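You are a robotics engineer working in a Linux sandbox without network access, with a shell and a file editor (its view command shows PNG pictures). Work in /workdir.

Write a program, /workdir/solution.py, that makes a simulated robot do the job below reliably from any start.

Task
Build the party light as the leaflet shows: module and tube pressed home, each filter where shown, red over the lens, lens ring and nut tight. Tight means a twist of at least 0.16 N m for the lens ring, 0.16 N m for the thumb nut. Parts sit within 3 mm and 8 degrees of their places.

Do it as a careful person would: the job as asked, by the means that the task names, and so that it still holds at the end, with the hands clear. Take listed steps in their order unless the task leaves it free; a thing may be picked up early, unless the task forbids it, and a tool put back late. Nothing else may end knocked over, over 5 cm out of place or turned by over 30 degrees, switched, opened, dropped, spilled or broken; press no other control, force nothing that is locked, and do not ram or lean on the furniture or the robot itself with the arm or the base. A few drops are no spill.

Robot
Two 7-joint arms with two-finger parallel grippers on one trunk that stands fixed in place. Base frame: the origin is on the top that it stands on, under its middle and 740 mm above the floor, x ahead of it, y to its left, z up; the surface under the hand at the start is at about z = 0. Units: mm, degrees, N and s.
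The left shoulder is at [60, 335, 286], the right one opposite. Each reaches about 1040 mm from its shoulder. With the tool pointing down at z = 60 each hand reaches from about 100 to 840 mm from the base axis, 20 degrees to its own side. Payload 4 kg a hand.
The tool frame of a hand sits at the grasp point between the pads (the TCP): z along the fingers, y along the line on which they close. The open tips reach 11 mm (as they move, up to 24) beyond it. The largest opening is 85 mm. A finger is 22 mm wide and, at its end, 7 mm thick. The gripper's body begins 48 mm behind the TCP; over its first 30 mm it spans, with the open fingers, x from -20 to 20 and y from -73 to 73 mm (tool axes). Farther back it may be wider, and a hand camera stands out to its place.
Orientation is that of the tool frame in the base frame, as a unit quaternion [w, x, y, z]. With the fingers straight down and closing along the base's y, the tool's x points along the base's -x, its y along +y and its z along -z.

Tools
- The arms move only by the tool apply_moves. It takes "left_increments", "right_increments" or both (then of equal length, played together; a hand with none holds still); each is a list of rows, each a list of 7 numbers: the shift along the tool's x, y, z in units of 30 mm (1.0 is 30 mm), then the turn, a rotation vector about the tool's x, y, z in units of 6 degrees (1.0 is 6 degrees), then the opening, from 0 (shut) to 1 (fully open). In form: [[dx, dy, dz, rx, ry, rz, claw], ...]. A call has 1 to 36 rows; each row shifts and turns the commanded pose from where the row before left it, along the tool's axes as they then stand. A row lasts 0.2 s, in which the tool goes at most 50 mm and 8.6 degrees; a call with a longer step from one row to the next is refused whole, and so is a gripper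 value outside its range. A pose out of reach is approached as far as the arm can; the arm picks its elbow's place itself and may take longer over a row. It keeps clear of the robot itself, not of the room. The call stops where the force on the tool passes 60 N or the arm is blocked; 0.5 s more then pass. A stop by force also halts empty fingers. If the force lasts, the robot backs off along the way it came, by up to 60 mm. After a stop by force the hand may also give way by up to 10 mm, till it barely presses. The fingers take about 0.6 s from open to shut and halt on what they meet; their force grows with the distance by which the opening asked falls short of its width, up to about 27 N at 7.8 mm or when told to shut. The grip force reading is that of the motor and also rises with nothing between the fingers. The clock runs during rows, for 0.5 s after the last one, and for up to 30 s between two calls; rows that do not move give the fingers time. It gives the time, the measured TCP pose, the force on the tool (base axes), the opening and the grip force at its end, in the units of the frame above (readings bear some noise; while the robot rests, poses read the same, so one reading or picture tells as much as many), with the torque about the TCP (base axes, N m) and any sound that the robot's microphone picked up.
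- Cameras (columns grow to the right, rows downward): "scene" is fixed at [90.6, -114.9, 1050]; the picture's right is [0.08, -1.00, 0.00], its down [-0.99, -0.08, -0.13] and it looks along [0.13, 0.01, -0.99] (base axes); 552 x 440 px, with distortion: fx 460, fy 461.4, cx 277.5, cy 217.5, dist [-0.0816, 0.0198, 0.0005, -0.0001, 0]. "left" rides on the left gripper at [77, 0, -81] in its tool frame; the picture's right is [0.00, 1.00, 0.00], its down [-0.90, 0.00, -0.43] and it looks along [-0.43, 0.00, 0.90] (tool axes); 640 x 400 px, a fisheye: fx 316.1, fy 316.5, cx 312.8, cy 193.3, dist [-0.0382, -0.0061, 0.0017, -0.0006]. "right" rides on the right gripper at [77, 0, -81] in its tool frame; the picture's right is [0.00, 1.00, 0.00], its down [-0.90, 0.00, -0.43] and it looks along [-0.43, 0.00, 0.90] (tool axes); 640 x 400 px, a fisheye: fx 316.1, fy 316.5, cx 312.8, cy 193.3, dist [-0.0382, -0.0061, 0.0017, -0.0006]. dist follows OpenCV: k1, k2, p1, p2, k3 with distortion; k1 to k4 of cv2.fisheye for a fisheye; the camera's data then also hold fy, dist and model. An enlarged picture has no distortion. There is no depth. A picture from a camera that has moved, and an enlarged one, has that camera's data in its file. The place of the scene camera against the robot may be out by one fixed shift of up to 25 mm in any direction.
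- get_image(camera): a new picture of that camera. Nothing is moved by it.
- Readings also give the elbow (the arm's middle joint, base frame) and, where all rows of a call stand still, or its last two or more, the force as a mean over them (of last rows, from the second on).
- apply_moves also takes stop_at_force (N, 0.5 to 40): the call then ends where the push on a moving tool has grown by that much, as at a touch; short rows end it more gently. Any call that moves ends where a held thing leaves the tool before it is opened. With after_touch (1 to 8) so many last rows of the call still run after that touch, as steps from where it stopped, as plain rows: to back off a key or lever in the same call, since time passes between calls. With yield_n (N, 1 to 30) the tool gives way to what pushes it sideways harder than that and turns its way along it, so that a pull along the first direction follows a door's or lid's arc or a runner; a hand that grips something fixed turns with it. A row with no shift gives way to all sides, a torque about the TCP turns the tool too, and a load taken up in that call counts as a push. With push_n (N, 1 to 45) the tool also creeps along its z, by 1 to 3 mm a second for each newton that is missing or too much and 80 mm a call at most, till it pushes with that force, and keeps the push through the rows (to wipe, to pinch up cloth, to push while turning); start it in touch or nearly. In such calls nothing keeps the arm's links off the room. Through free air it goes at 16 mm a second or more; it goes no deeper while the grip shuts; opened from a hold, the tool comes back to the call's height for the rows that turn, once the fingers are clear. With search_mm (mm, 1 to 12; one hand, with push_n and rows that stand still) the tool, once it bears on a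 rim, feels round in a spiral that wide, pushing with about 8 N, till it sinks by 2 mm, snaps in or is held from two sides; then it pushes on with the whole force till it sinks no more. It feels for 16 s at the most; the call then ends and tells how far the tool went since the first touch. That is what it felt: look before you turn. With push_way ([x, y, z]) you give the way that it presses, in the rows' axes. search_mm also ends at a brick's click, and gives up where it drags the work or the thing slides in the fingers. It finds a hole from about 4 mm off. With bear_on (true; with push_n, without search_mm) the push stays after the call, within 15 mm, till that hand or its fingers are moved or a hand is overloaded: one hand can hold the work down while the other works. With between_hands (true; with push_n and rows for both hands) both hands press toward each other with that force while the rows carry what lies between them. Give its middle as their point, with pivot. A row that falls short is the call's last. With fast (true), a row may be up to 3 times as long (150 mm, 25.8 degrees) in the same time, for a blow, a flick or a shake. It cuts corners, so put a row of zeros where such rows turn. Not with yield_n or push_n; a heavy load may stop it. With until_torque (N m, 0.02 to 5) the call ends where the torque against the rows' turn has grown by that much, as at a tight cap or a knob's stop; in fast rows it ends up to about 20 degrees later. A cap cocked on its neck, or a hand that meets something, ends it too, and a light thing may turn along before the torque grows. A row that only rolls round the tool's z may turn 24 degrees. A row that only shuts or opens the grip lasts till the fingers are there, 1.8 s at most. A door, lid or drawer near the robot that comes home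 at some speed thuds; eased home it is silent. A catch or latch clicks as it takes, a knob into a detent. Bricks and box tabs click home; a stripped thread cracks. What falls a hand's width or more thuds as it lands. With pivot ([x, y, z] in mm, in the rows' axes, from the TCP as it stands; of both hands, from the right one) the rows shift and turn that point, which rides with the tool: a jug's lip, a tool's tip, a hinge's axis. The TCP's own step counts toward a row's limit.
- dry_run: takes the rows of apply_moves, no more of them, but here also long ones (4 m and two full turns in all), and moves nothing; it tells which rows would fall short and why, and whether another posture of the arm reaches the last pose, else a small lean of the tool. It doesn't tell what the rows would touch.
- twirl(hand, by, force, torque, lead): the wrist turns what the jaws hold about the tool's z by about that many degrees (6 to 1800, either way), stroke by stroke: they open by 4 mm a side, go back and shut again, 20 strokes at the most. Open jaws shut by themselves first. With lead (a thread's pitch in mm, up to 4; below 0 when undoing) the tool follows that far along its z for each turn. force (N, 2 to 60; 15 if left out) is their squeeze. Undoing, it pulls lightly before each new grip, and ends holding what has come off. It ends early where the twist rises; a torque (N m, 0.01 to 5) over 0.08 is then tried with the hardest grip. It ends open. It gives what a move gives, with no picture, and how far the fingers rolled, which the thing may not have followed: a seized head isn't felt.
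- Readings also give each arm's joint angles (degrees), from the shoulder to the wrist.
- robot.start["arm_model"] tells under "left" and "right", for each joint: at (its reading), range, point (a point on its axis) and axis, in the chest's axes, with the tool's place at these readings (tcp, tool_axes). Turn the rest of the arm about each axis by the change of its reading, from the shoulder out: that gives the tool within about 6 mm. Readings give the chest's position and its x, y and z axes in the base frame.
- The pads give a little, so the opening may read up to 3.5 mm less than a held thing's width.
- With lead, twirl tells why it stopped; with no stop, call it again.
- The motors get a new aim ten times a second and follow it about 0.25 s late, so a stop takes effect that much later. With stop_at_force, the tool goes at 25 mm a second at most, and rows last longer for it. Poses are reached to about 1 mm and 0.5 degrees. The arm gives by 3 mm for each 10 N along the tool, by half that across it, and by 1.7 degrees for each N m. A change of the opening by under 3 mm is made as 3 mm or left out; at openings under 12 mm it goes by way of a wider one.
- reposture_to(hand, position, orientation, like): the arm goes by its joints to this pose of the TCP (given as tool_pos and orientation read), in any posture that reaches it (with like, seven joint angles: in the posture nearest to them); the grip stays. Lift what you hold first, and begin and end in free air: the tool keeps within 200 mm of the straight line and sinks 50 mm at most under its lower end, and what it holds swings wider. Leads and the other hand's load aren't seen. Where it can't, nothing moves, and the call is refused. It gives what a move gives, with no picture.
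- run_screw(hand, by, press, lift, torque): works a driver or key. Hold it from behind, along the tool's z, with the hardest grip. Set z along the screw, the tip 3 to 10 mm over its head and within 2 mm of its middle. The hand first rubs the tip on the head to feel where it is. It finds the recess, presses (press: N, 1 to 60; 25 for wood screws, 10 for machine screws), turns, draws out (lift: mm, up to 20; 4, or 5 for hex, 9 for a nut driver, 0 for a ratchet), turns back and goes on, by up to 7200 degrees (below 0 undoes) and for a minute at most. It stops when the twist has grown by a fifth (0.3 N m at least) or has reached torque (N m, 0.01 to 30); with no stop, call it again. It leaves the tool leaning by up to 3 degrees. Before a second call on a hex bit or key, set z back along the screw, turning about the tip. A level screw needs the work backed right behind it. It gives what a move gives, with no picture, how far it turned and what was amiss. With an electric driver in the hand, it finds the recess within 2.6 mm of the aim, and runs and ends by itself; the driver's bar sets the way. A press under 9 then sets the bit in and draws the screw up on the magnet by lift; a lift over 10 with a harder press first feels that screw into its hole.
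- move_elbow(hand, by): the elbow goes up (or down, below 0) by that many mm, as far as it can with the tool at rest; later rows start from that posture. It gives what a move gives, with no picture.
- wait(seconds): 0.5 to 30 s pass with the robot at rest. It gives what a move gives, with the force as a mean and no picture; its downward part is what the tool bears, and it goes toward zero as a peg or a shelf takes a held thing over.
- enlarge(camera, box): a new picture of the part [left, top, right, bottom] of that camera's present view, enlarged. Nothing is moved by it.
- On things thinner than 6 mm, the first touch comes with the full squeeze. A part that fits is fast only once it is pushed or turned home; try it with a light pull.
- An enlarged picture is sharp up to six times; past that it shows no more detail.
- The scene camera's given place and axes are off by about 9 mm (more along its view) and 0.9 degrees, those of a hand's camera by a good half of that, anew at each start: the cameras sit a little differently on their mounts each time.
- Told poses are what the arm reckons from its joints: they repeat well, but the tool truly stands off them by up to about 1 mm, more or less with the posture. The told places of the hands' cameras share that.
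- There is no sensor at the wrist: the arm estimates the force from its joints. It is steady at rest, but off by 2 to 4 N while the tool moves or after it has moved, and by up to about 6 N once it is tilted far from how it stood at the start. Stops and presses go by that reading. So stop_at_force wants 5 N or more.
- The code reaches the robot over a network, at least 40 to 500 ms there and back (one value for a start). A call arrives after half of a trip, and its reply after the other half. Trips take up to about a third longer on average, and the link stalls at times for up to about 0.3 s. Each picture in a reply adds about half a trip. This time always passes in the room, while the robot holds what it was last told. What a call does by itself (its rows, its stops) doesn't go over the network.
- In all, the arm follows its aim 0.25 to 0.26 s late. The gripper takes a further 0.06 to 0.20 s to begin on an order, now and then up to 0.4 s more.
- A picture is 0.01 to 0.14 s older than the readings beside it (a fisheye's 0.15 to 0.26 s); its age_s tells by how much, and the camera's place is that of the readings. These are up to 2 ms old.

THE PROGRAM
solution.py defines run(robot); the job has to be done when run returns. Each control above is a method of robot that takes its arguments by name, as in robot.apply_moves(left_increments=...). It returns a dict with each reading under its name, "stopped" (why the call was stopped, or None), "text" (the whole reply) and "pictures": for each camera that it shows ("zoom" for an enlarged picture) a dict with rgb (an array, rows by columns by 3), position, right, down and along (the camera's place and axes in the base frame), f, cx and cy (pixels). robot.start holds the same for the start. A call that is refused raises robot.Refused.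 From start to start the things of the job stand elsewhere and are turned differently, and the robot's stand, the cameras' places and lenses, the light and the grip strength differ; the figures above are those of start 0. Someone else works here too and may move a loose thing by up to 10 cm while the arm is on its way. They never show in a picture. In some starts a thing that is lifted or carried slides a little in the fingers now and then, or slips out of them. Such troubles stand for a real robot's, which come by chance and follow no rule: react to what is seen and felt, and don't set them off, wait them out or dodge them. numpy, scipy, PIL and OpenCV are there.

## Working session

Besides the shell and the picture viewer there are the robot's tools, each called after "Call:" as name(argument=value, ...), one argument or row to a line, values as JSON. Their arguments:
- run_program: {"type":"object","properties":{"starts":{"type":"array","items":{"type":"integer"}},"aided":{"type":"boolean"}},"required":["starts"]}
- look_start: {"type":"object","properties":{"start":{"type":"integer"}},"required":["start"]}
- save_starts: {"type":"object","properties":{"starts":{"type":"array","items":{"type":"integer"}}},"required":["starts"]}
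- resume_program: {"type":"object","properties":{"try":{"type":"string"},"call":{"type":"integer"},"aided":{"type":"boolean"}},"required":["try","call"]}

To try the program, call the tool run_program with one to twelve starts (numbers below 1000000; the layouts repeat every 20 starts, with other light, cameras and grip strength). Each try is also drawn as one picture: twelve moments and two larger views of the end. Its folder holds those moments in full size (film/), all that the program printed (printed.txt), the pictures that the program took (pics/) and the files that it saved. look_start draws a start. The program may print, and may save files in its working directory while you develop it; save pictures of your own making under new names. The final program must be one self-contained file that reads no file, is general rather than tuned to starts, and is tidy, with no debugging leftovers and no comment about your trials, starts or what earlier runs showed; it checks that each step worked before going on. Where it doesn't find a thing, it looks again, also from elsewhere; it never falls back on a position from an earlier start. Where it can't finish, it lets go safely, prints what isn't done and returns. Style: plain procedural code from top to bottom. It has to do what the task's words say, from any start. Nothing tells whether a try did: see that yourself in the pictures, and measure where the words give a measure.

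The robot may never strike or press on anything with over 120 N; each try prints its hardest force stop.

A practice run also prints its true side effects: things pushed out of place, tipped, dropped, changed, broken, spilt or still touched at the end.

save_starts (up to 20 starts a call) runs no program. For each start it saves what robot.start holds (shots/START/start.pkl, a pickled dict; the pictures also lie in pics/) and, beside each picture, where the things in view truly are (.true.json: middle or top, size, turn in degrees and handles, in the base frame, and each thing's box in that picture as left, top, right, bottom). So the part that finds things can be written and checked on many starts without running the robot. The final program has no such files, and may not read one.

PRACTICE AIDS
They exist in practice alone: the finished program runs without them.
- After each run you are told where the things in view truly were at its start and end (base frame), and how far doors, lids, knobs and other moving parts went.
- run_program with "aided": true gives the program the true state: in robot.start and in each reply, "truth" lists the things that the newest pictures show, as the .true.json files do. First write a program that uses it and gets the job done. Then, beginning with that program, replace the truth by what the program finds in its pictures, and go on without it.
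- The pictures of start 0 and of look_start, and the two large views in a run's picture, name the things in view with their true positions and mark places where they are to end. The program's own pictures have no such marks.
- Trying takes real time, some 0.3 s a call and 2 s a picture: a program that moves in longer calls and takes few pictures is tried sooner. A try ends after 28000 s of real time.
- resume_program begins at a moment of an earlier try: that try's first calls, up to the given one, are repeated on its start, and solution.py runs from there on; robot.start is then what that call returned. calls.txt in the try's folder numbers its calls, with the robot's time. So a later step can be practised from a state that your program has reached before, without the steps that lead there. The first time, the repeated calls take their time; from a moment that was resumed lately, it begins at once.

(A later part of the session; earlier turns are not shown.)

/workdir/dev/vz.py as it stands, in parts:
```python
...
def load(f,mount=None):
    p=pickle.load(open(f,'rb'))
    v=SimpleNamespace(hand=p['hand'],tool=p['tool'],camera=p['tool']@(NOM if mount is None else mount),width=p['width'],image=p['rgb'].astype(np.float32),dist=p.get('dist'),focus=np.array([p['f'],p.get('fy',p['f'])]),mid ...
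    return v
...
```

```bash
cd /workdir; sed -n '/STEP mount module/,/STEP mount wheel/p' runs/036_start0/log.txt | cut -c1-170 | grep -v "^.\{7\}travel\|park" | head -150
```

```text
  90.7 STEP mount module call 47
  90.7 mount module
  90.7 pick module right [164.  146.4  25.8  -5.  -35. ]
 101.3   truth module ([142.0, 150.0, 12.0], 93.0, 90, [0.0, 23.0])
 101.3   fit 24 module [128.8 151.5  11.4] moved [-1.4  2.2  0. ] [ 0.   0.  -0.3] q 0.96
 118.2   truth module ([358.0, 20.0, 169.0], 132.0, 0, [155.0, 183.0])
 118.2   fit 25 module [357.5  19.5 155.9] moved [-0.2  0.  -0.2] [-0.3 -0.3  0. ] q 0.98
 118.2   fit 25 module [357.5  19.3 155.4] moved [ 0.1 -0.2 -0.5] [-0.1 -0.1  0. ] q 0.99
 118.2 measure_base right housing
 118.2   truth housing ([391.0, 34.0, 66.0], 23.0, 0, [0.0, 132.0])
 118.2   fit 26 housing [355.9  19.4   0. ] moved [-1.8  0.2  0. ] [0.  0.  1.2] q 0.85
 118.2 seat module
 127.6    ! ['stopped in row 9 (right hand): the force on the tool changed by as much as was asked; the commanded pose now l']
 127.6    seat module 0 foot 47.3 [-1.1, -2.8, -2.8] [345.0, 32.0, 81.9] [344.8  31.7  77.1 312.5  54.6]
 131.9    ! ['stopped in row 7 (right hand): the force on the tool changed by as much as was asked; the commanded pose now l']
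 131.9    seat module 1 foot 47.7 [0.5, -0.7, -5.7] [345.1, 32.0, 82.2] [345.9  31.7  77.1 312.5  54.6]
 136.3    ! ['stopped in row 7 (right hand): the force on the tool changed by as much as was asked; the commanded pose now l']
 136.3    seat module 2 foot 48.7 [-0.6, -2.9, -0.9] [345.3, 32.1, 83.2] [345.4  32.7  77.1 312.5  54.6]
 140.7    ! ['stopped in row 8 (right hand): the force on the tool changed by as much as was asked; the commanded pose now l']
 140.7    seat module 3 foot 47.8 [1.8, -2.3, -5.0] [344.3, 32.5, 82.4] [344.3  32.7  77.1 312.5  54.6]
 145.2    ! ['stopped in row 8 (right hand): the force on the tool changed by as much as was asked; the commanded pose now l']
 145.2    seat module 4 foot 46.8 [1.0, -0.6, -2.1] [344.2, 32.5, 81.4] [343.7  31.7  77.1 312.5  54.6]
 149.6    ! ['stopped in row 7 (right hand): the force on the tool changed by as much as was asked; the commanded pose now l']
 149.6    seat module 5 foot 47.3 [0.1, 1.7, -4.3] [344.4, 31.7, 81.9] [344.3  30.8  77.1 312.5  54.6]
 153.9    ! ['stopped in row 7 (right hand): the force on the tool changed by as much as was asked; the commanded pose now l']
 153.9    seat module 6 foot 47.0 [-1.2, -1.0, -3.1] [345.8, 31.3, 81.6] [345.4  30.8  77.1 312.5  54.6]
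 158.1    ! ['stopped in row 6 (right hand): the force on the tool changed by as much as was asked; the commanded pose now l']
 158.1    seat module 7 foot 48.8 [-2.4, -2.2, -2.9] [345.9, 31.2, 83.3] [347.   31.7  77.1 312.5  54.6]
 162.0    ! ['stopped in row 5 (right hand): the force on the tool changed by as much as was asked; the commanded pose now l']
 162.0    seat module 8 foot 51.2 [0.5, -0.8, -0.2] [347.0, 34.0, 85.8] [346.5  33.1  77.1 312.5  54.6]
 166.3    ! ['stopped in row 7 (right hand): the force on the tool changed by as much as was asked; the commanded pose now l']
 166.3    seat module 9 foot 50.9 [0.0, -1.8, -0.7] [345.2, 33.9, 85.5] [345.2  33.9  77.1 312.5  54.6]
 170.6    ! ['stopped in row 7 (right hand): the force on the tool changed by as much as was asked; the commanded pose now l']
 170.6    seat module 10 foot 51.2 [0.0, -1.8, -2.5] [344.0, 34.0, 85.8] [343.7  33.6  77.1 312.5  54.6]
 175.0    ! ['stopped in row 8 (right hand): the force on the tool changed by as much as was asked; the commanded pose now l']
 175.0    seat module 11 foot 50.9 [0.6, -1.2, -2.5] [343.0, 32.6, 85.5] [342.8  32.5  77.1 312.5  54.6]
 179.3    ! ['stopped in row 7 (right hand): the force on the tool changed by as much as was asked; the commanded pose now l']
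 179.3    seat module 12 foot 50.9 [-1.0, -2.1, -1.5] [343.3, 31.2, 85.5] [342.8  31.   77.1 312.5  54.6]
 183.4    ! ['stopped in row 6 (right hand): the force on the tool changed by as much as was asked; the commanded pose now l']
 183.4    seat module 13 foot 50.2 [-1.5, -1.5, -0.1] [344.5, 30.4, 84.7] [343.7  29.8  77.1 312.5  54.6]
 187.9    ! ['stopped in row 8 (right hand): the force on the tool changed by as much as was asked; the commanded pose now l']
 187.9    seat module 14 foot 49.1 [1.1, -1.0, -0.7] [345.9, 30.4, 83.6] [345.2  29.6  77.1 312.5  54.6]
 192.4    ! ['stopped in row 8 (right hand): the force on the tool changed by as much as was asked; the commanded pose now l']
 192.4    seat module 15 foot 48.0 [0.6, -0.6, -1.5] [346.5, 30.4, 82.6] [346.5  30.3  77.1 312.5  54.6]
 193.3 seat TROUBLE the module does not go in
 193.3 back_off
 195.5 mount module
 198.5   truth module ([355.0, 20.0, 170.0], 144.0, 6, [154.0, 185.0])
 198.5   fit 27 module [355.8  19.2 155.8] moved [ 0.1 -0.   0.2] [-0.1 -0.1  0. ] q 0.71
 198.5   fit 27 module [354.4  20.3 155.3] moved [-1.4  1.1 -0.5] [ 3.4  4.5 -0. ] q 0.98
 198.5 measure_base right housing
 198.5   truth housing ([391.0, 34.0, 66.0], 23.0, 0, [0.0, 132.0])
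 198.5   fit 28 housing [356.1  19.3   0. ] moved [ 0.2 -0.1  0. ] [0.  0.  0.1] q 0.88
 198.5 seat module
 208.1    ! ['stopped in row 8 (right hand): the force on the tool changed by as much as was asked; the commanded pose now l']
 208.1    seat module 0 foot 48.0 [-0.7, -0.4, -2.1] [341.9, 30.3, 81.4] [341.7  30.3  75.9 322.6  60.1]
 212.2    ! ['stopped in row 6 (right hand): the force on the tool changed by as much as was asked; the commanded pose now l']
 212.2    seat module 1 foot 48.5 [0.1, -2.8, -1.6] [342.5, 30.2, 81.8] [342.8  30.3  75.9 322.6  60.1]
 216.7    ! ['stopped in row 8 (right hand): the force on the tool changed by as much as was asked; the commanded pose now l']
 216.7    seat module 2 foot 46.7 [-2.6, -1.1, -3.3] [342.5, 30.3, 80.1] [342.2  31.3  75.9 322.6  60.1]
 216.7    press [0. 0. 0.] [342.5, 30.3, 80.1] [342.2  31.3  80.1 -37.4  60.1]
 217.7    press [-1.2 -2.8  5.2] [342.4, 30.5, 80.4] [342.2  31.3  77.6 -37.4  60.1]
 218.7    press [-1.1 -0.8  8.6] [342.3, 30.5, 79.7] [341.8  30.3  75.1 -37.4  60.1]
 219.6    press [ 0.9 -0.4 11.9] [342.3, 30.5, 78.7] [341.4  30.   72.6 -37.4  60.1]
 220.6    press [-0.6 -1.  16.8] [342.1, 30.2, 77.8] [341.8  29.9  70.1 -37.4  60.1]
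 221.6    ! ['heard: snap']
 221.6    press [ 2.4  1.4 10.7] [341.9, 30.3, 74.0] [341.5  29.5  67.6 -37.4  60.1]
 222.7 release
 226.9 STEP mount tube call 134
 226.9 mount tube
 226.9 pick tube left [ 282.9 -143.    36.5  180.     0. ]
 249.5   truth tube ([282.0, -141.0, 21.0], -79.0, 0, [0.0, 42.0])
 249.5   fit 29 tube [ 281.7 -141.3    0. ] moved [-1.3  1.7  0. ] [0. 0. 0.] q 0.84
 261.7   truth tube ([356.0, 19.0, 174.0], -56.0, 0, [153.0, 195.0])
 261.7   fit 30 tube [355.8  19.5 153.1] moved [-0.1 -0.  -0. ] [-0.2  0.5  0. ] q 0.85
 261.7   fit 30 tube [355.8  19.5 153.2] moved [-0.1 -0.   0.1] [ 0. -0. -0.] q 0.85
 261.7 measure_base left housing
 261.7   truth housing ([391.0, 34.0, 66.0], 23.0, 0, [0.0, 132.0])
 261.7   fit 31 housing [355.9  20.    0. ] moved [-0.2  0.7  0. ] [ 0.   0.  -0.1] q 0.81
 261.7 seat tube
 271.6    seat tube 0 foot 41.4 [-0.3, 0.0, 2.7] [355.7, 19.6, 78.2] [ 355.8   19.9   77.8 -157.1   -0.6]
 271.6    press [0. 0. 0.] [355.7, 19.6, 78.2] [355.8  19.9  76.3 202.9  -0.6]
 272.6    press [-0.9  0.9  4.5] [355.8, 19.6, 78.1] [355.8  19.9  73.8 202.9  -0.6]
 273.6    press [-1.7  0.3  8. ] [355.9, 19.8, 77.9] [355.4  20.2  71.3 202.9  -0.6]
 274.6    press [-1.2  1.3  9.8] [356.0, 19.7, 76.4] [354.8  20.3  68.8 202.9  -0.6]
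 275.5    press [-0.5  1.5  9.7] [355.8, 19.7, 73.7] [354.4  20.8  66.3 202.9  -0.6]
 276.5    press [-0.4  0.1 10. ] [355.9, 19.8, 71.2] [354.2  21.3  63.8 202.9  -0.6]
 277.5    press [-0.1 -1.3  9.6] [355.8, 19.5, 68.2] [354.1  21.4  61.3 202.9  -0.6]
 278.4    press [0.1 0.1 9. ] [355.7, 19.7, 66.0] [354.1  20.9  58.8 202.9  -0.6]
 279.4    press [0.1 0.2 8.8] [355.7, 19.6, 63.9] [354.1  20.9  56.3 202.9  -0.6]
 281.6 release
 285.9 press_on_top tube
 292.2 measure_base left housing
 292.2   truth housing ([391.0, 34.0, 66.0], 23.0, 0, [0.0, 132.0])
 292.2   fit 32 housing [355.9  18.8   0. ] moved [ 0.  -1.2  0. ] [ 0.   0.  -0.1] q 0.76
 296.3    press [0. 0. 0.] [355.7, 19.0, 108.3] [355.9  18.8 108.6 252.6   0. ]
 297.2    press [ 0.2 -0.2  0.4] [356.0, 18.7, 106.3] [355.9  18.8 106.1 252.6   0. ]
 298.2    press [-0.8  0.7  6.2] [356.1, 18.5, 106.2] [356.   18.7 103.6 252.6   0. ]
 299.2    press [-1.6  1.6 10.2] [356.2, 18.4, 106.0] [355.7  19.  101.1 252.6   0. ]
 300.1    press [-0.7  1.4 13.7] [356.1, 18.5, 105.9] [355.2  19.5  98.6 252.6   0. ]
 301.1    ! ['heard: snap']
 301.1    press [-1.2  1.2 17.2] [355.9, 18.8, 104.8] [354.9  20.   96.1 252.6   0. ]
 304.3 STEP mount ring call 181
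 304.3 mount ring
 304.3 pick ring right [277.3 204.8  26.    0.    0. ]
 324.5   truth ring ([276.0, 205.0, 8.0], 2.0, 0, [0.0, 16.0])
 324.5   fit 33 ring [276.5 205.1   0. ] moved [-0.8  0.3  0. ] [0. 0. 0.] q 0.99
 346.5   truth ring ([356.0, 19.0, 172.0], -166.0, 0, [164.0, 180.0])
 346.5   fit 34 ring [355.6  19.  163.6] moved [-0.3 -0.   0. ] [-0.   0.2  0. ] q 0.89
 346.5   fit 34 ring [356.6  19.2 162.6] moved [ 1.   0.3 -1. ] [ 0.2 -0.8  0. ] q 0.95
 346.5 measure_base right housing
 346.5   truth housing ([391.0, 34.0, 66.0], 23.0, 0, [0.0, 132.0])
 346.5   fit 35 housing [356.   19.3   0. ] moved [0.  0.5 0. ] [ 0.   0.  -0.1] q 0.86
 346.5 seat ring
 356.0    ! ['stopped in row 8 (right hand): the force on the tool changed by as much as was asked; the commanded pose now l']
 356.0    seat ring 0 foot 77.9 [2.3, -2.1, -0.6] [355.5, 19.3, 103.9] [356.1  19.3 104.2 192.6  -0.3]
 356.0 release
 359.6 check right ring
 359.6   truth ring ([356.0, 20.0, 86.0], -166.0, 0, [78.0, 94.0])
 359.6    check ring [ 0.   0.2 -1.2] q 0.94
 359.6 STEP tighten ring call 205
 359.6 tighten ring
 369.5 measure_base right housing
 369.5   truth housing ([391.0, 34.0, 66.0], 23.0, 0, [0.0, 132.0])
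 369.5   fit 37 housing [356.1  19.7   0. ] moved [0.1 0.4 0. ] [0.  0.  0.1] q 0.90
 375.4    grip [356.0, 19.6, 101.2] [356.1  19.7 101.   82.5   0. ] [1.6, -1.3, -0.1]
 386.1    idle [  6.   4.  -3.   9.  12.  -1. -13.  -5.]
 388.0    grip [355.9, 19.5, 101.4] [356.   19.7 101.   -5.5   0. ] [-0.6, 0.5, 0.7]
 389.4    twist 32 -0.04 S 0.00 [0.3, -2.4, 2.9] [355.9, 19.6, 101.2] [356.   19.5  99.  -37.5   0. ] 44.0
 395.0    grip [356.1, 19.1, 101.0] [356.   19.5 101.   82.5   0. ] [0.4, -1.6, 0.6]
 396.5    twist 76 0.04 S 0.00 [-1.4, -2.6, 2.8] [356.0, 19.2, 100.7] [356.2  19.5  99.   38.5   0. ] 44.4
 398.0    twist 120 -0.00 S 0.00 [0.7, -0.7, 0.8] [355.5, 19.5, 100.3] [356.2  19.4  99.   -5.5   0. ] 44.4
 399.4    twist 152 0.14 S 0.05 [-2.1, -2.4, -0.9] [355.6, 19.8, 100.2] [356.2  19.4  99.  -37.5   0. ] 44.4
 405.3    grip [356.0, 19.1, 101.5] [356.2  19.4 101.   82.5   0. ] [1.0, -0.4, -2.3]
 406.8    twist 196 -0.09 S 0.00 [-0.1, -2.1, 2.4] [355.6, 19.0, 101.1] [356.   19.4  99.   38.5   0. ] 44.0
 408.3    twist 240 0.04 S 0.00 [-1.4, -2.6, 1.8] [355.4, 19.4, 101.0] [356.   19.4  99.   -5.5   0. ] 44.0
 409.7    twist 272 0.14 S 0.05 [0.3, 0.3, 2.4] [355.6, 19.9, 100.7] [356.   19.3  99.  -37.5   0. ] 44.0
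 416.2    grip [356.0, 19.2, 101.5] [356.2  19.5 101.   82.5   0. ] [0.3, -1.4, 0.4]
 417.8    twist 316 0.04 S 0.00 [0.8, -2.2, 4.3] [355.8, 19.3, 101.2] [356.   19.5  99.   38.5   0. ] 44.0
 419.3    twist 360 0.09 S 0.00 [0.0, -1.8, 1.6] [355.8, 19.5, 101.1] [356.   19.5  99.   -5.5   0. ] 44.0
 420.8    twist 392 0.10 S 0.01 [-0.6, -4.0, 2.1] [356.0, 19.6, 100.9] [356.   19.5  99.  -37.5   0. ] 44.0
 426.6    grip [355.8, 19.4, 101.3] [356.1  19.5 101.   82.5   0. ] [1.1, -1.6, -0.6]
 428.1    twist 436 0.07 S 0.00 [-0.4, -1.4, 3.4] [355.9, 19.2, 101.1] [355.8  19.6  99.   38.5   0. ] 44.4
 429.6    ! ['heard: pop']
 429.6    twist 480 0.03 S 0.00 [0.0, -2.2, 5.1] [356.2, 19.0, 100.9] [356.   19.3  99.   -5.5   0. ] 44.4
 431.2    ! ['heard: snap']
 435.0    grip [356.2, 18.7, 101.3] [356.   19.  101.   82.5   0. ] [1.5, -1.1, -1.5]
 436.5    twist 524 0.02 S 0.00 [-0.2, -3.9, 4.5] [356.1, 18.8, 101.1] [356.2  19.   99.   38.5   0. ] 44.4
 438.0    twist 568 0.08 S 0.00 [0.3, -0.9, 2.8] [356.1, 18.9, 100.9] [356.3  18.9  99.   -5.5   0. ] 44.4
 439.3    twist 600 -0.05 S 0.00 [-2.6, -2.4, 3.0] [356.0, 19.1, 100.8] [356.3  18.9  99.  -37.5   0. ] 44.4
```

View /workdir/runs/036_start0/film.png

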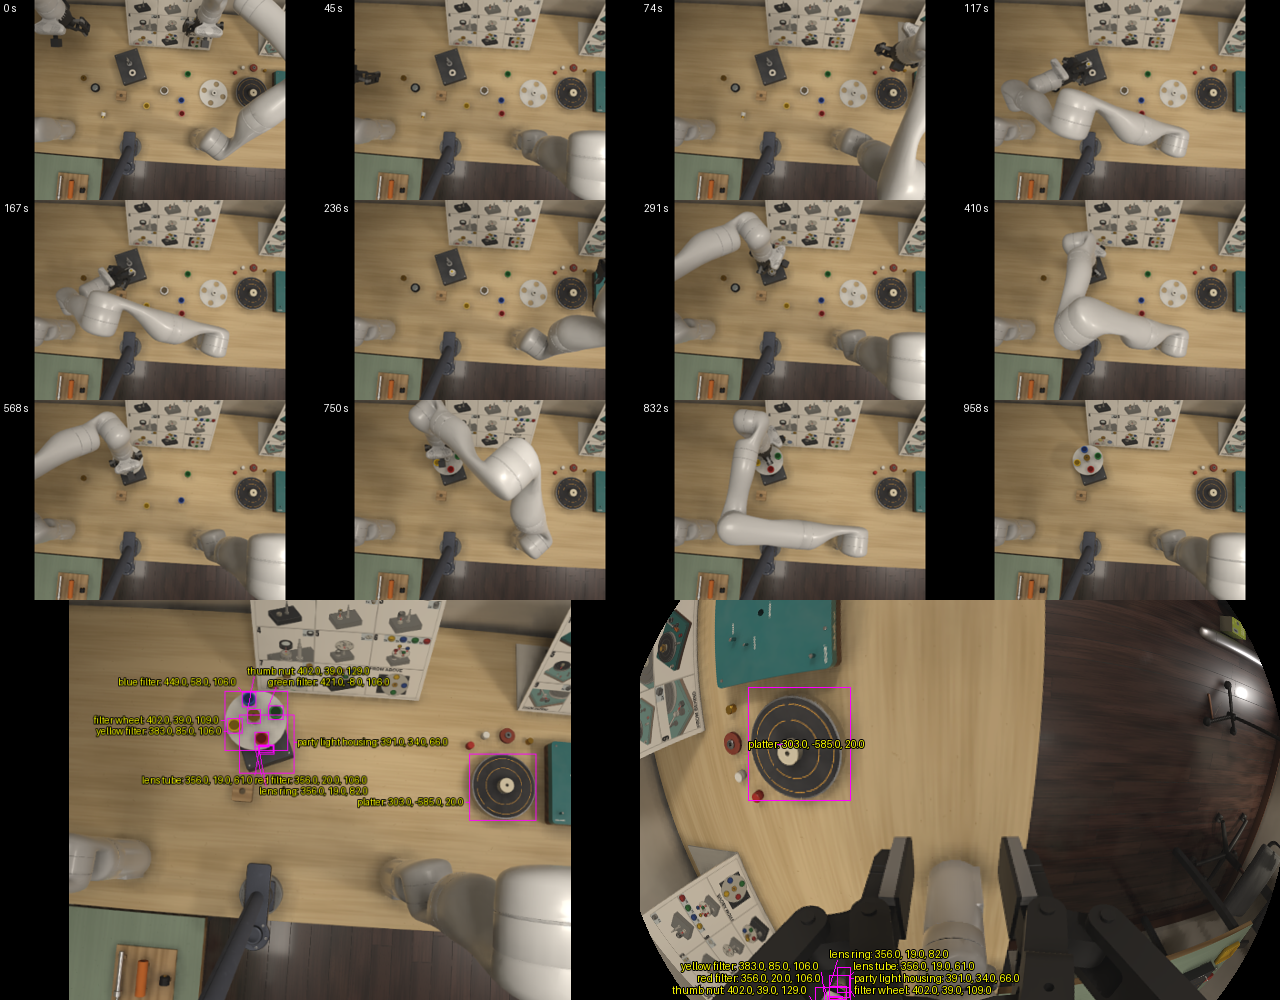

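```bash
cd /workdir; awk '$1>439' runs/036_start0/log.txt | cut -c1-130 | grep -v "^.\{7\}travel\|park\|grip \|S 0.0\|truth\|measure_base\|mount \|release\|stopped in row\|fit " | head -70; for s in 4 8; do echo == $s; grep -n "heard\|idle\|S 0.[2-9]\|seat .* foot\|check .* q\|align\|TROUBLE" runs/036_start$s/log.txt | cut -c1-120; done
```

```text
 471.6    twist 958 0.24 S 0.22 [1.1, 0.0, 2.8] [354.7, 20.1, 100.0] [356.2  19.2  99.  -35.5   0. ] 44.0
 472.7    twist 960 0.22 S 0.34 [-0.2, 0.1, 1.6] [354.8, 20.1, 100.0] [356.1  19.1  99.  -37.5   0. ] 44.0
 479.2    twist 975 0.44 S 0.56 [0.2, -1.1, 2.1] [356.5, 18.9, 100.2] [356.3  19.1  99.   67.5   0. ] 44.4
 483.1 check right ring
 483.1    check ring [ 0.3 -0.1  0.1] q 1.00
 483.1 pick wheel right [ 294.  -393.    33.6  344.8  -10. ]
 509.3 seat wheel
 522.5    seat wheel 0 foot 96.8 [0.9, -1.3, 1.4] [397.9, 37.2, 130.6] [397.6  37.1 131.2 202.2 -10. ]
 525.7 check right wheel
 525.7    check wheel [ 0.3 -0.1 -0.3] q 0.90
 525.7 pick red left [ 178.4 -238.2   32.     0.     0. ]
 569.4 seat red
 578.6    seat red 0 foot 96.3 [0.9, -2.1, -0.8] [355.2, 19.9, 127.9] [355.1  20.  129.  202.5  -0.8]
 582.2 check left red
 582.2    check red [ 0.4 -0.1 -0.9] q 0.98
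 582.2 pick yellow left [204.8 -61.3  32.    0.    0. ]
 610.9 seat yellow
 620.2    seat yellow 0 foot 96.5 [1.2, -1.7, -0.3] [383.2, 86.2, 128.6] [382.8  87.2 129.5 103.   -0.6]
 623.6 check left yellow
 623.6    check yellow [-0.3 -0.9 -0.6] q 1.00
 623.6 pick blue left [ 243.9 -232.3   32.     0.     0. ]
 644.4 seat blue
 653.7    seat blue 0 foot 96.4 [1.8, -1.7, -0.3] [450.2, 58.7, 128.0] [449.9  58.9 129.   22.6  -0.8]
 657.0 check left blue
 657.0    check blue [ 0.1 -0.6 -0.3] q 0.99
 657.0 pick green left [ 380.1 -257.9   32.     0.     0. ]
 679.9 seat green
 689.1    seat green 0 foot 95.8 [0.4, -1.8, -0.3] [422.1, -7.9, 127.9] [421.8  -8.2 129.5 292.1  -1. ]
 692.5 check left green
 692.5    check green [ 0.5 -0.1 -0.2] q 0.96
 692.5 STEP align wheel call 383
 692.5 align wheel
 706.4    align -1.6556785434763697
 706.4 pick nut right [322.1 269.7  27.8   0.    0. ]
 751.1 seat nut
 759.6    seat nut 0 foot 127.3 [0.9, -1.6, -2.2] [402.1, 38.6, 154.9] [401.3  38.4 154.6 194.5   0.3]
 762.5 check right nut
 762.5    check nut [-0.1  0.2  1.3] q 0.92
 762.5 STEP tighten nut call 412
 762.5 tighten nut
 783.8    idle [ 3.  6.  6.  5.  1. 10.  3. -3.]
 938.9    twist 2240 0.19 S 0.10 [3.3, -2.4, -1.6] [402.8, 37.7, 146.5] [402.3  38.8 148.2 116.6   0. ] 28.4
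 940.1    twist 2255 0.17 S 0.18 [3.5, 1.3, -3.2] [401.8, 40.7, 146.3] [402.2  38.8 148.2 101.6   0. ] 28.8
 941.2    twist 2270 0.38 S 0.40 [2.6, -2.2, -1.1] [402.3, 38.1, 146.5] [402.2  38.8 148.2  86.6   0. ] 28.4
 942.4    twist 2285 0.22 S 0.53 [3.0, -3.0, 0.2] [402.3, 39.1, 146.6] [402.3  38.8 148.2  71.6   0. ] 28.8
 944.3    twist 2300 0.28 S 0.72 [1.0, -3.7, -2.8] [401.9, 38.1, 146.7] [402.2  38.8 148.2  56.6   0. ] 28.4
 948.1 check right nut
 948.1    check nut [ 0.2 -0.1  0.1] q 0.85
== 4
62: 139.7    seat module 0 foot 45.5 [1.0, 0.4, -0.5] [290.8, 19.5, 82.7] [291.3  19.4  79.8 157.1  54.7]
68: 143.5    ! ['heard: snap']
85: 181.0    seat tube 0 foot 41.6 [1.7, -3.1, 4.7] [272.2, 27.4, 78.0] [271.7  27.1  77.4  27.1  -0.4]
90: 184.0    ! ['heard: snap']
108: 211.0    seat ring 0 foot 80.9 [1.9, -2.7, 0.4] [271.6, 27.2, 106.6] [271.5  27.1 103.9  27.4  -1.2]
109: 214.8    seat ring 1 foot 79.3 [2.1, -1.1, 3.4] [273.1, 27.2, 105.0] [272.6  27.1 103.9  27.4  -1.2]
113: 217.9    check ring [-0.5  0.3 -1.4] q 0.96
121: 238.2    idle [-11.  -1.  -2.   0.  -7.  -1.  -8. -10.]
133: 266.2    ! ['heard: pop']
135: 268.1    ! ['heard: snap']
156: 313.4    twist 914 0.20 S 0.23 [2.4, -2.0, 4.9] [272.5, 27.7, 100.6] [272.2  27.7  99.  -30.9   0. ] 44.0
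157: 314.3    twist 916 0.18 S 0.32 [2.1, -2.1, 5.2] [272.2, 27.8, 100.5] [272.3  27.8  99.  -32.9   0. ] 44.0
159: 320.6    twist 931 0.25 S 0.48 [3.2, -0.4, 4.5] [272.7, 29.0, 101.3] [272.   27.8  99.   72.1   0. ] 44.4
160: 321.5    twist 946 0.14 S 0.53 [2.2, 1.5, 2.8] [272.8, 28.4, 100.0] [272.3  27.7  99.   57.1   0. ] 44.4
161: 322.5    twist 961 0.38 S 0.75 [1.6, -0.7, 3.5] [272.4, 27.4, 99.8] [272.3  27.7  99.   42.1   0. ] 44.0
164: 326.3    check ring [ 0.4 -0.2 -1. ] q 0.97
179: 360.7    seat wheel 0 foot 97.0 [1.6, -0.5, 3.9] [228.2, 4.5, 129.0] [227.8   4.4 129.4  27.    0. ]
183: 363.6    check wheel [-0.1 -0.  -0.6] q 0.92
198: 389.3    seat red 0 foot 96.3 [0.8, -0.3, 1.8] [271.9, 27.1, 128.7] [272.3  27.4 129.8  27.4  -0.4]
202: 392.4    check red [ 0.7  0.1 -0.4] q 0.99
219: 433.3    seat yellow 0 foot 96.9 [-0.6, 1.9, 4.3] [251.0, -41.6, 129.1] [251.1 -42.1 129.6 -62.4   0.4]
223: 436.8    check yellow [-0.4  0.7  0.1] q 0.93
238: 470.5    seat blue 0 foot 96.1 [2.1, -0.7, 1.8] [183.3, -20.3, 128.0] [ 182.7  -20.4  129.3 -152.2   -0.1]
242: 473.4    check blue [-0.1  0.2 -0.3] q 1.00
259: 520.1    seat green 0 foot 96.3 [0.8, -1.5, 1.9] [206.2, 45.0, 130.0] [206.2  45.3 131.1 117.9   9.1]
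263: 523.0    check green [-0.2  0.4 -0.6] q 0.95
264: 523.0 STEP align wheel call 314
265: 523.0 align wheel
273: 530.1    align 3.556695311333442
277: 538.8    align 2.264285911709692
281: 547.2    align 1.9190611094202836
282: 555.7 align TROUBLE the wheel stays askew
284: 556.8 align wheel
292: 560.1    align 2.9424827062835277
296: 568.9    align 0.5760295903534995
312: 597.7    seat nut 0 foot 128.1 [2.1, -1.3, 1.4] [228.1, 4.4, 156.1] [227.6   4.3 155.   27.   -0.9]
316: 600.4    check nut [-0.1  0.1  0.7] q 0.91
324: 625.9    idle [  1. -12.  -9.   0. -12. -15. -20.  -4.]
395: 771.5    twist 2417 0.26 S 0.23 [2.1, -2.2, 0.4] [225.1, 1.7, 148.4] [224.8   1.6 148.2 -68.1   0. ] 28.8
401: 783.8    twist 2492 0.16 S 0.21 [1.9, -1.4, -0.6] [225.4, -0.1, 146.4] [225.1   0.4 148.2 136.9   0. ] 28.8
402: 784.8    twist 2507 0.16 S 0.28 [2.9, -4.0, -3.2] [225.5, -1.0, 146.1] [225.    0.3 148.2 121.9   0. ] 28.0
403: 785.8    twist 2522 0.16 S 0.35 [1.4, -2.1, -1.8] [224.2, 0.4, 146.1] [224.8   0.1 148.2 106.9   0. ] 28.8
404: 786.7    twist 2537 -0.05 S 0.21 [1.5, -3.2, -5.1] [223.4, -0.8, 146.1] [224.3  -0.  148.2  91.9   0. ] 28.4
405: 787.7    twist 2552 0.21 S 0.33 [3.5, -0.4, -4.1] [223.9, 1.1, 146.4] [223.4  -0.  148.2  76.9   0. ] 28.4
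406: 788.8    twist 2567 0.23 S 0.46 [0.0, 0.8, -3.1] [222.5, 1.2, 146.1] [223.6  -0.1 148.2  61.9   0. ] 28.8
407: 789.9    twist 2582 0.13 S 0.50 [-2.5, 1.3, -4.7] [220.8, 1.6, 147.0] [222.2   0.7 148.2  46.9   0. ] 28.0
408: 791.0    twist 2597 -0.05 S 0.36 [-3.6, -3.8, 0.2] [218.9, 0.9, 147.1] [221.    1.8 148.2  31.9   0. ] 27.2
409: 792.5    twist 2612 -0.00 S 0.27 [-6.0, -4.0, -0.4] [216.2, 0.7, 149.4] [220.8   2.1 148.2  16.9   0. ] 0.0
411: 794.1 tighten TROUBLE the right arm stopped: stopped in row 2 (right hand): the held thing left the tool; the comma
418: 809.7 measure_base TROUBLE the wheel is not where it was
425: 814.6 measure_base TROUBLE the wheel is not where it was
432: 819.5 measure_base TROUBLE the wheel is not where it was
== 8
69: 190.4    seat module 0 foot 45.3 [1.6, -0.9, 0.0] [240.6, -70.2, 82.1] [239.9 -69.8  79.3 294.9  54.7]
74: 194.1    ! ['heard: snap']
94: 254.7    seat tube 0 foot 41.4 [1.2, 0.3, 1.9] [247.8, -86.6, 78.2] [247.8 -86.6  77.8 194.3  -0.5]
100: 259.3    ! ['heard: snap']
119: 315.6    ! ['heard: pop']
120: 315.6    seat ring 0 foot 77.5 [0.2, -1.9, 4.1] [248.4, -85.4, 103.6] [249.  -85.3 104.3 195.    0.4]
122: 316.7    ! ['heard: snap']
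125: 319.0    check ring [-0.1  0.2 -0.9] q 0.93
133: 346.5    idle [-14. -13. -10.  -4.  -7.  -8.   6.  -5.]
139: 359.8    twist 135 0.14 S 0.24 [1.6, -1.8, 2.1] [247.9, -85.8, 100.6] [247.6 -85.7  99.  -28.    0. ] 44.4
161: 405.0    twist 527 0.26 S 0.30 [-0.7, -1.0, 7.2] [247.9, -84.9, 100.9] [247.6 -85.2  99.   60.    0. ] 44.0
173: 424.6    twist 752 0.20 S 0.30 [2.5, -1.9, 3.9] [248.5, -85.9, 100.7] [247.7 -85.2  99.  -45.    0. ] 44.0
184: 447.6    twist 887 0.29 S 0.27 [-0.1, 1.2, 4.9] [247.2, -85.0, 101.1] [247.2 -85.   99.   60.    0. ] 44.0
185: 448.8    twist 902 0.02 S 0.20 [-0.1, -1.7, 5.7] [247.3, -85.1, 101.0] [247.2 -85.   99.   45.    0. ] 44.0
186: 449.9    twist 917 0.19 S 0.30 [-0.7, -2.2, 4.8] [247.9, -84.8, 99.8] [247.3 -85.1  99.   30.    0. ] 44.4
187: 451.0    twist 932 0.27 S 0.48 [-0.8, -0.2, 0.6] [247.3, -85.1, 99.2] [247.3 -85.1  99.   15.    0. ] 43.6
188: 452.1    twist 947 0.25 S 0.64 [0.4, 3.8, -0.2] [247.0, -84.2, 99.0] [247.3 -85.1  99.   -0.    0. ] 44.4
191: 456.3    check ring [-0.1  1.3 -0.1] q 0.98
206: 495.7    seat wheel 0 foot 97.0 [1.4, -0.5, 2.8] [296.9, -74.8, 128.9] [297.4 -74.5 129.3 194.3   0.2]
210: 498.9    check wheel [-0.2 -0.2 -0.3] q 0.93
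227: 549.1    seat red 0 foot 96.3 [1.7, -1.2, 3.0] [241.1, -89.6, 130.8] [241.  -89.7 132.  193.9 -19.7]
231: 552.1    check red [ 0.1  0.2 -0.4] q 0.96
238: 570.9 pick TROUBLE the yellow was missed
262: 647.6    seat yellow 0 foot 96.2 [2.3, -0.6, 2.2] [285.1, -27.2, 128.0] [284.8 -27.3 129.2  83.6   0.4]
266: 650.9    check yellow [ 0.6 -0.2 -0.3] q 0.99
281: 701.5    seat blue 0 foot 96.3 [1.1, -1.2, 2.7] [341.9, -65.6, 129.9] [341.8 -65.5 131.  373.6   9.8]
285: 704.7    check blue [ 0.1 -0.6 -0.4] q 0.97
302: 748.0    seat green 0 foot 96.3 [1.2, -0.2, 0.5] [308.7, -123.8, 128.6] [ 308.9 -124.3  129.7  284.2    0.1]
306: 751.5    check green [ 0.5 -0.5  0.1] q 0.98
307: 751.5 STEP align wheel call 377
308: 751.5 align wheel
316: 769.4    align -1.991885618722165
320: 779.6    align 0.3707472594719263
336: 825.6    seat nut 0 foot 127.1 [-1.0, 1.1, 2.0] [297.6, -74.8, 155.0] [297.2 -75.  154.9 192.1   0.7]
340: 828.6    check nut [-0.3  0.   1.2] q 0.94
348: 848.9    idle [  3. -15. -11.   1.   7. -16. -13. -18.]
352: 855.0    twist 103 0.21 S 0.24 [-2.5, -1.2, 3.5] [297.1, -76.8, 149.3] [298.1 -76.1 148.2  21.1   0. ] 28.8
387: 928.1    twist 1179 0.13 S 0.22 [2.7, 0.0, 3.5] [297.5, -74.0, 149.1] [297.2 -73.9 148.2  65.1   0. ] 28.8
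422:1000.8    twist 2211 0.40 S 0.30 [-0.7, 2.5, -0.3] [295.3, -73.6, 148.1] [295.8 -73.8 148.2 153.1   0. ] 28.8
423:1001.9    twist 2226 0.07 S 0.28 [0.9, 2.4, 2.7] [295.8, -73.6, 147.6] [295.8 -73.8 148.2 138.1   0. ] 28.0
424:1003.0    twist 2241 0.39 S 0.49 [3.6, 0.3, -0.1] [296.4, -73.7, 146.6] [295.9 -73.7 148.2 123.1   0. ] 28.8
425:1004.2    twist 2256 0.18 S 0.58 [3.4, 1.4, 1.5] [296.7, -73.9, 146.5] [296.3 -73.5 148.2 108.1   0. ] 28.0
428:1007.0    check nut [-0.  -0.   0.3] q 0.79
```

```bash
cd /workdir; sed -n '/STEP mount module/,$p' runs/036_start2/log.txt | cut -c1-150 | grep -v "^.\{7\}travel\|park\|stopped in row.*as much\|measure_base" | awk '!/seat module [0-9]+ foot/ || $4%5==0' | head -70
```

```text
  76.2 STEP mount module call 44
  76.2 mount module
  76.2 pick module left [389.1 302.   27.6 331.7   0. ]
  98.0   truth module ([399.0, 298.0, 12.0], -87.0, 90, [0.0, 23.0])
  98.0   fit 24 module [409.5 292.1  11.4] moved [1.  0.6 0. ] [0.  0.  0.3] q 0.86
 105.5 put_down
 112.0   truth module ([417.0, 175.0, 174.0], 160.0, 90, [162.0, 185.0])
 112.0   fit 25 module [410.5 164.3 173.8] moved [-0.2 -0.2 -0. ] [-0.7  0.4  0. ] q 0.93
 112.0   fit 25 module [410.5 164.4 173.8] moved [ 0.  0. -0.] [-0.5  0.3  0. ] q 0.92
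 118.8 release
 123.1 pick module left [427.9 193.8  25.8  60.  -35. ]
 133.9   truth module ([416.0, 176.0, 12.0], 150.0, 90, [-2.0, 25.0])
 133.9   fit 26 module [408.7 164.3  11.4] moved [-2.3 -0.1  0. ] [-0.  -0.  -0.2] q 0.93
 150.8   truth module ([306.0, 49.0, 170.0], -128.0, 0, [156.0, 184.0])
 150.8   fit 27 module [305.7  49.  155.9] moved [ 0.1 -0.1 -0.1] [-0.3  0.2 -0. ] q 0.87
 150.8   fit 27 module [306.   49.4 155. ] moved [ 0.3  0.4 -0.9] [ 0.5 -0.2  0. ] q 0.89
 150.8   truth housing ([343.0, 38.0, 66.0], -17.0, 0, [0.0, 132.0])
 150.8   fit 28 housing [306.1  48.4   0. ] moved [ 0.6 -0.4  0. ] [0.  0.  0.2] q 0.84
 150.8 seat module
 159.1    seat module 0 foot 48.4 [2.5, 0.7, 1.6] [298.1, 34.0, 82.2] [298.   33.3  76.3  62.4  55.3]
 178.1    seat module 5 foot 48.6 [1.9, 0.2, 1.4] [297.8, 33.4, 82.3] [297.5  32.3  76.3  62.4  55.3]
 196.4    seat module 10 foot 51.0 [1.5, 0.8, 0.8] [297.5, 35.8, 84.8] [296.9  35.2  76.3  62.4  55.3]
 215.6    seat module 15 foot 50.7 [2.3, 1.5, -0.8] [299.7, 32.4, 84.5] [299.7  31.9  76.3  62.4  55.3]
 216.4 seat TROUBLE the module does not go in
 216.4 back_off
 218.4 mount module
 221.0   truth module ([306.0, 48.0, 170.0], -118.0, 2, [156.0, 185.0])
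 221.0   fit 29 module [306.3  47.8 156.6] moved [0.  0.1 0.1] [ 0.3 -0.1  0. ] q 0.81
 221.0   fit 29 module [306.5  48.7 156. ] moved [ 0.2  0.9 -0.7] [ 1.6 -0.5  0. ] q 0.90
 221.0   truth housing ([343.0, 38.0, 66.0], -17.0, 0, [0.0, 132.0])
 221.0   fit 30 housing [306.4  48.4   0. ] moved [ 0.3 -0.   0. ] [0. 0. 0.] q 0.86
 221.0 seat module
 229.5    seat module 0 foot 46.8 [2.7, 0.1, 1.2] [300.8, 32.0, 80.4] [301.1  32.2  76.3  72.4  55. ]
 248.3    seat module 5 foot 49.0 [2.3, 1.3, 0.6] [300.9, 32.2, 82.7] [300.6  31.2  76.3  72.4  55. ]
 267.1    seat module 10 foot 50.4 [4.0, 0.2, 0.8] [300.8, 32.8, 84.1] [300.   34.1  76.3  72.4  55. ]
 286.2    seat module 15 foot 50.9 [1.8, 0.5, 0.6] [302.9, 30.4, 84.6] [302.8  30.7  76.3  72.4  55. ]
 287.0 seat TROUBLE the module does not go in
 287.0 back_off
 289.1 mount module
 289.1 put_down
 300.0   truth module ([136.0, 180.0, 173.0], 92.0, 90, [159.0, 186.0])
 300.0   fit 31 module [121.8 180.1 172.9] moved [ 0.1 -0.  -0. ] [-0.   0.4  0. ] q 0.90
 300.0   fit 31 module [119.8 180.2 172.6] moved [-2.   0.1 -0.2] [-0.   1.2  0. ] q 0.89
 307.3 release
 311.8 pick module right [157.9 180.   24.5   0.  -45. ]
 330.3   truth module ([136.0, 180.0, 11.0], 90.0, 90, [-2.0, 25.0])
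 330.3   fit 32 module [122.7 180.5  11.4] moved [0.7 0.5 0. ] [ 0.   0.  -0.1] q 0.88
 335.7 pick TROUBLE the module was missed
 335.7 back_off
 339.7 mount module
 339.7 find module
 339.7 survey
 360.6 scan left
 360.6   fit 34 module [186.8 183.4  11.4] moved [ 4.2 -1.2  0. ] [0.  0.  3.7] q 0.90
 360.6   fit 34 module [186.2 182.3  11.4] moved [4.2 2.3 0. ] [ 0.   0.  -6.1] q 0.51
 360.6 pick module left [220.  176.8  25.8 -11.3 -35. ]
 374.7   truth module ([199.0, 180.0, 12.0], 79.0, 90, [-1.0, 25.0])
 374.7   fit 35 module [185.5 181.9  11.4] moved [-1.3 -1.5  0. ] [0.  0.  1.4] q 0.79
 393.2   truth module ([306.0, 49.0, 169.0], 172.0, 1, [155.0, 184.0])
 393.2   fit 36 module [306.3  48.4 155.6] moved [-0.1 -0.2 -0.4] [-0.1  0.  -0. ] q 0.83
 393.2   fit 36 module [306.6  49.  154.1] moved [ 0.3  0.6 -1.6] [ 0.5 -0.1  0. ] q 0.92
 393.2   truth housing ([343.0, 38.0, 66.0], -17.0, 0, [0.0, 132.0])
 393.2   fit 37 housing [306.5  48.5   0. ] moved [0.  0.1 0. ] [0. 0. 0.] q 0.86
 393.2 seat module
 401.3    seat module 0 foot 48.7 [2.0, 1.0, 1.9] [301.3, 32.4, 82.4] [301.3  31.9  76.3  72.6  55.3]
 420.0    seat module 5 foot 51.5 [1.7, 1.6, -0.4] [300.4, 29.5, 85.2] [300.8  31.   76.3  72.6  55.3]
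 439.6    seat module 10 foot 48.6 [3.5, 0.4, 1.4] [301.1, 32.8, 82.3] [300.2  33.8  76.3  72.6  55.3]
 458.4    seat module 15 foot 50.7 [0.4, -0.2, 0.8] [303.1, 29.9, 84.4] [303.   30.5  76.3  72.6  55.3]
 459.2 seat TROUBLE the module does not go in
```

```bash
cd /workdir; sed -n '/STEP mount module/,$p' runs/036_start7/log.txt | cut -c1-150 | grep -v "^.\{7\}travel\|park\|stopped in row.*as much\|measure_base\|press " | awk '!/seat module [0-9]+ foot/ || $4%5==0' | head -70; echo; sed -n '/STEP mount tube/,$p' runs/036_start9/log.txt | cut -c1-150 | head -24
```

```text
  72.7 STEP mount module call 40
  72.7 mount module
  72.7 pick module left [415.4 215.   26.7 218.2  25. ]
  95.4   truth module ([401.0, 203.0, 12.0], -60.0, 90, [0.0, 23.0])
  95.4   fit 20 module [390.7 195.6  11.4] moved [-0.2 -0.1  0. ] [ 0.   0.  -0.4] q 0.84
 102.2    ! ['stopped in row 6 (left hand): the held thing left the tool; the commanded pose is now the measured one']
 102.2 pick TROUBLE the left arm stopped: stopped in row 6 (left hand): the held thing left the tool; the commanded pose is now the measured one
 102.2 back_off
 105.1 mount module
 105.1 find module
 105.1 survey
 115.9 scan left
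 115.9   fit 22 module [399.9 199.2  11.4] moved [ 0.6 -0.1  0. ] [ 0.   0.  -1.5] q 0.95
 115.9 pick module left [422.5 220.7  26.7 223.5  25. ]
 128.4   truth module ([409.0, 207.0, 12.0], 134.0, 90, [-1.0, 24.0])
 128.4   fit 23 module [399.3 198.6  11.4] moved [-0.6 -0.6  0. ] [0. 0. 0.] q 0.81
 150.5   truth module ([307.0, -128.0, 172.0], 67.0, 0, [158.0, 186.0])
 150.5   fit 24 module [ 306.6 -127.6  158.9] moved [ 0.1 -0.  -0.1] [-0.1  0.   0. ] q 0.88
 150.5   fit 24 module [ 306.6 -127.8  158.9] moved [-0.  -0.1  0. ] [-1.8  0.6  0. ] q 0.77
 150.5   truth housing ([268.0, -124.0, 66.0], 173.0, 0, [0.0, 132.0])
 150.5   fit 25 housing [ 306.5 -128.3    0. ] moved [ 0.4 -0.8  0. ] [ 0.   0.  -0.1] q 0.74
 150.5 seat module
 158.7    seat module 0 foot 48.7 [-2.9, -2.4, 1.2] [311.3, -112.3, 79.6] [ 311.6 -111.6   73.5   72.5  -64.9]
 178.7    seat module 5 foot 48.6 [-3.4, -0.5, 0.5] [311.3, -112.0, 79.6] [ 311.1 -112.6   73.5   72.5  -64.9]
 198.2    seat module 10 foot 49.5 [-1.0, -3.6, 1.7] [311.3, -111.4, 80.3] [ 310.5 -109.7   73.5   72.5  -64.9]
 217.2    seat module 15 foot 52.4 [-3.7, -2.3, 1.5] [313.7, -113.7, 83.4] [ 313.3 -113.    73.5   72.5  -64.9]
 218.0 seat TROUBLE the module does not go in
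 218.0 back_off
 220.0 mount module
 220.0 put_down
 220.0    REFUSED reposture_to it found no way there; nothing moved
 227.4   truth module ([380.0, 14.0, 169.0], -174.0, 89, [156.0, 183.0])
 227.4   fit 26 module [380.1   1.4 171.7] moved [ 0.1 -0.4  0.2] [ 0.4  0.  -0. ] q 0.72
 227.4   fit 26 module [380.    1.7 169.3] moved [-0.1  0.3 -2.4] [-0.6 -0.   0. ] q 0.81
 234.2 release
 238.5 pick module left [380.   37.9  24.5  90.  -45. ]
 249.1   truth module ([381.0, 14.0, 11.0], -180.0, 90, [-2.0, 25.0])
 249.1   fit 27 module [380.3   0.5  11.4] moved [ 0.3 -1.5  0. ] [ 0.  0. -0.] q 0.91
 270.9   truth module ([307.0, -129.0, 168.0], 12.0, 1, [153.0, 182.0])
 270.9   fit 28 module [ 307.9 -128.   153.5] moved [ 1.2  0.6 -1.3] [-0.5  1.1  0. ] q 0.31
 270.9   fit 28 module [ 306.5 -128.6  152. ] moved [-1.4 -0.6 -1.5] [ 0.2 -0.5 -0. ] q 0.97
 270.9   truth housing ([269.0, -124.0, 66.0], 173.0, 0, [0.0, 132.0])
 270.9   fit 29 housing [ 305.6 -128.8    0. ] moved [-0.9 -0.5  0. ] [0.  0.  0.4] q 0.86
 270.9 seat module
 279.5    seat module 0 foot 45.3 [-0.8, -1.0, -2.0] [320.0, -122.6, 83.9] [ 319.7 -122.9   81.2  202.8   44.4]
 283.8    ! ['heard: snap']
 284.8 release
 288.5 STEP mount tube call 156
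 288.5 mount tube
 288.5 pick tube left [329.7 306.6  36.5   0.    0. ]
 298.9   truth tube ([330.0, 306.0, 21.0], -112.0, 0, [0.0, 42.0])
 298.9   fit 30 tube [329.1 306.4   0. ] moved [-0.6 -0.2  0. ] [0. 0. 0.] q 0.82
 306.5    ! ['stopped in row 5 (left hand): the held thing left the tool; the commanded pose is now the measured one']
 306.5 pick TROUBLE the left arm stopped: stopped in row 5 (left hand): the held thing left the tool; the commanded pose is now the measured one
 306.5 back_off
 309.4 mount tube
 309.4 find tube
 309.4 survey
 314.2 scan left
 314.2   fit 32 tube [327.9 330.7   0. ] moved [-0.1  2.7  0. ] [0. 0. 0.] q 0.98
 314.2 pick tube left [330.2 333.5  38.1  50.  -10. ]
 321.0   truth tube ([328.0, 330.0, 21.0], -111.0, 0, [0.0, 42.0])
 321.0   fit 33 tube [327.  330.4   0. ] moved [-0.9 -0.2  0. ] [0. 0. 0.] q 0.83
 331.4    ! ['heard: thud', 'stopped (left hand): the held thing left the tool; the commanded pose is now the measured one']
 331.4 back_off
 334.1 mount tube
 334.1 find tube
 334.1 survey
 340.0 scan left
 340.0   fit 35 tube [443.1 283.8   0. ] moved [-0.9 -0.2  0. ] [0. 0. 0.] q 0.50

 169.8 STEP mount tube call 89
 169.8 mount tube
 169.8 pick tube right [363.7 -34.1  36.5  90.    0. ]
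 171.2 travel right [363.7 -34.1 106.5  90.    0. ]
 181.1   truth tube ([364.0, -33.0, 21.0], -135.0, 0, [0.0, 42.0])
 181.1   fit 30 tube [364.7 -33.6   0. ] moved [1.  0.4 0. ] [0. 0. 0.] q 0.85
 190.6 travel right [233.1  21.9 190.   85.7  -0.1]
 194.6   truth tube ([232.0, 22.0, 174.0], -139.0, 0, [153.0, 195.0])
 194.6   fit 31 tube [232.9  22.2 152.7] moved [ 0.   0.2 -0. ] [ 0.6 -0.   0. ] q 0.73
 194.6   fit 31 tube [233.   22.7 153.9] moved [0.1 0.5 1.2] [-0.2  0.  -0. ] q 0.83
 194.6 measure_base right housing
 194.6   truth housing ([234.0, -99.0, 66.0], -53.0, 0, [0.0, 132.0])
 194.6   fit 32 housing [232.8  18.2   0. ] moved [-0.3 -3.8  0. ] [0.  0.  0.7] q 0.04
 194.6 measure_base TROUBLE the housing is not where it was
 194.6 back_off
 197.7 mount tube
 197.7 travel right [232.9  21.5 190.   75.7  -0.4]
 200.9   truth tube ([232.0, 22.0, 175.0], -149.0, 0, [153.0, 196.0])
 200.9   fit 33 tube [232.8  22.1 154.3] moved [-0. -0.  0.] [-0.  0.  0.] q 0.80
 200.9   fit 33 tube [232.8  22.1 154.3] moved [-0.  0.  0.] [-0.  0.  0.] q 0.80
 200.9 measure_base right housing
 200.9   truth housing ([234.0, -99.0, 66.0], -53.0, 0, [0.0, 132.0])
 200.9   fit 34 housing [236.3  19.    0. ] moved [ 3.2 -3.1  0. ] [0.  0.  0.4] q 0.07
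 200.9 measure_base TROUBLE the housing is not where it was
```

```bash
cd /workdir; python3 - <<'EOF'
import pickle
for i in range(27,33):
    p=pickle.load(open(f'runs/036_start9/v{i:03d}.pkl','rb'))
    print(i,p['view']['tool'][:3,3].round(),[(t['centre'],t['yaw']) for t in p['truth'] if 'housing' in t['name']])
import glob
p=pickle.load(open(f'runs/036_start7/v035.pkl','rb'));print([t for t in p['truth'] if 'tube' in t['name']])
EOF
grep -n "travel\|REFUSED\|!" runs/036_start9/log.txt | sed -n '1,22p' | cut -c1-120; cat dev/show.py; Z=400 python3 dev/show.py 036_start7 35 33
```

```text
27 [302. 197.  96.] [([230.0, -15.0, 66.0], -94.0)]
28 [248.  14. 190.] [([230.0, -15.0, 66.0], -94.0)]
29 [248.  14. 190.] [([230.0, -15.0, 66.0], -94.0)]
30 [364. -35. 106.] [([234.0, -99.0, 66.0], -53.0)]
31 [233.  22. 190.] [([234.0, -99.0, 66.0], -53.0)]
32 [233.  22. 190.] [([234.0, -99.0, 66.0], -53.0)]
[{'name': 'lens tube', 'centre': [443.0, 283.0, 21.0], 'size': [40.0, 40.0, 42.0], 'yaw': 23.0, 'tilt': 180, 'foot_top_z': [0.0, 42.0]}]
2:   4.2 travel left [ 60. 630. 350.  90.   0.]
4:  17.2 travel right [  60. -630.  350.  -90.    0.]
6:  30.4 travel left [269.  286.5 334.  -11.8  25. ]
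20:  38.7 travel left [280.2  54.8 334.  -51.3  25. ]
31:  63.5 travel right [280.2 -54.8 334.   51.3  25. ]
33:  63.5 travel left [ 60. 630. 350.  90.   0.]
35:  89.8 travel right [ 269.  -286.5  334.    11.8   25. ]
41: 102.9 travel right [302.  197.7  96.7 -92.7 -25. ]
44: 121.4 travel right [248.2  14.6 190.  156.   65. ]
45: 121.4    REFUSED reposture_to it found no way there; nothing moved
53: 141.3    ! ['stopped in row 9 (right hand): the force on the tool changed by as much as was asked; the commanded pos
55: 145.8    ! ['stopped in row 7 (right hand): the force on the tool changed by as much as was asked; the commanded pos
57: 150.2    ! ['stopped in row 6 (right hand): the force on the tool changed by as much as was asked; the commanded pos
59: 154.3    ! ['stopped in row 4 (right hand): the force on the tool changed by as much as was asked; the commanded pos
61: 159.2    ! ['stopped in row 9 (right hand): the force on the tool changed by as much as was asked; the commanded pos
68: 164.5    ! ['heard: snap']
74: 171.2 travel right [363.7 -34.1 106.5  90.    0. ]
77: 190.6 travel right [233.1  21.9 190.   85.7  -0.1]
87: 197.7 travel right [232.9  21.5 190.   75.7  -0.4]
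98: 203.8 travel right [379.7 180.6 190.  299.9  -0.4]
104: 229.2 travel right [380.  180.  106.5 210.    0. ]
107: 254.5 travel right [233.1  22.3 190.   85.5  -0.1]
exec(open('/workdir/dev/vz.py').read())
ims=[];size=int(os.environ.get('Z',400))
for a in sys.argv[1:]:
    if '_' in a:run=a;F=fits(run);continue
    v=lv(run,int(a));f=[x for x in F if x['id']==int(a)]
    if f and not os.environ.get('RAW'):
        b=max(f,key=lambda x:x['q']);ims.append(draw(v,b['shape'],b['out'],b['blockers'],text=f"{run[-2:]} {a} {b['q']:.2f}"))
    else:im=v.image[...,::-1].astype(np.uint8).copy();cv2.putText(im,a,(4,24),0,.8,(255,255,0),2);ims.append(im)
sheet(ims,min(len(ims),1600//size),size)
```

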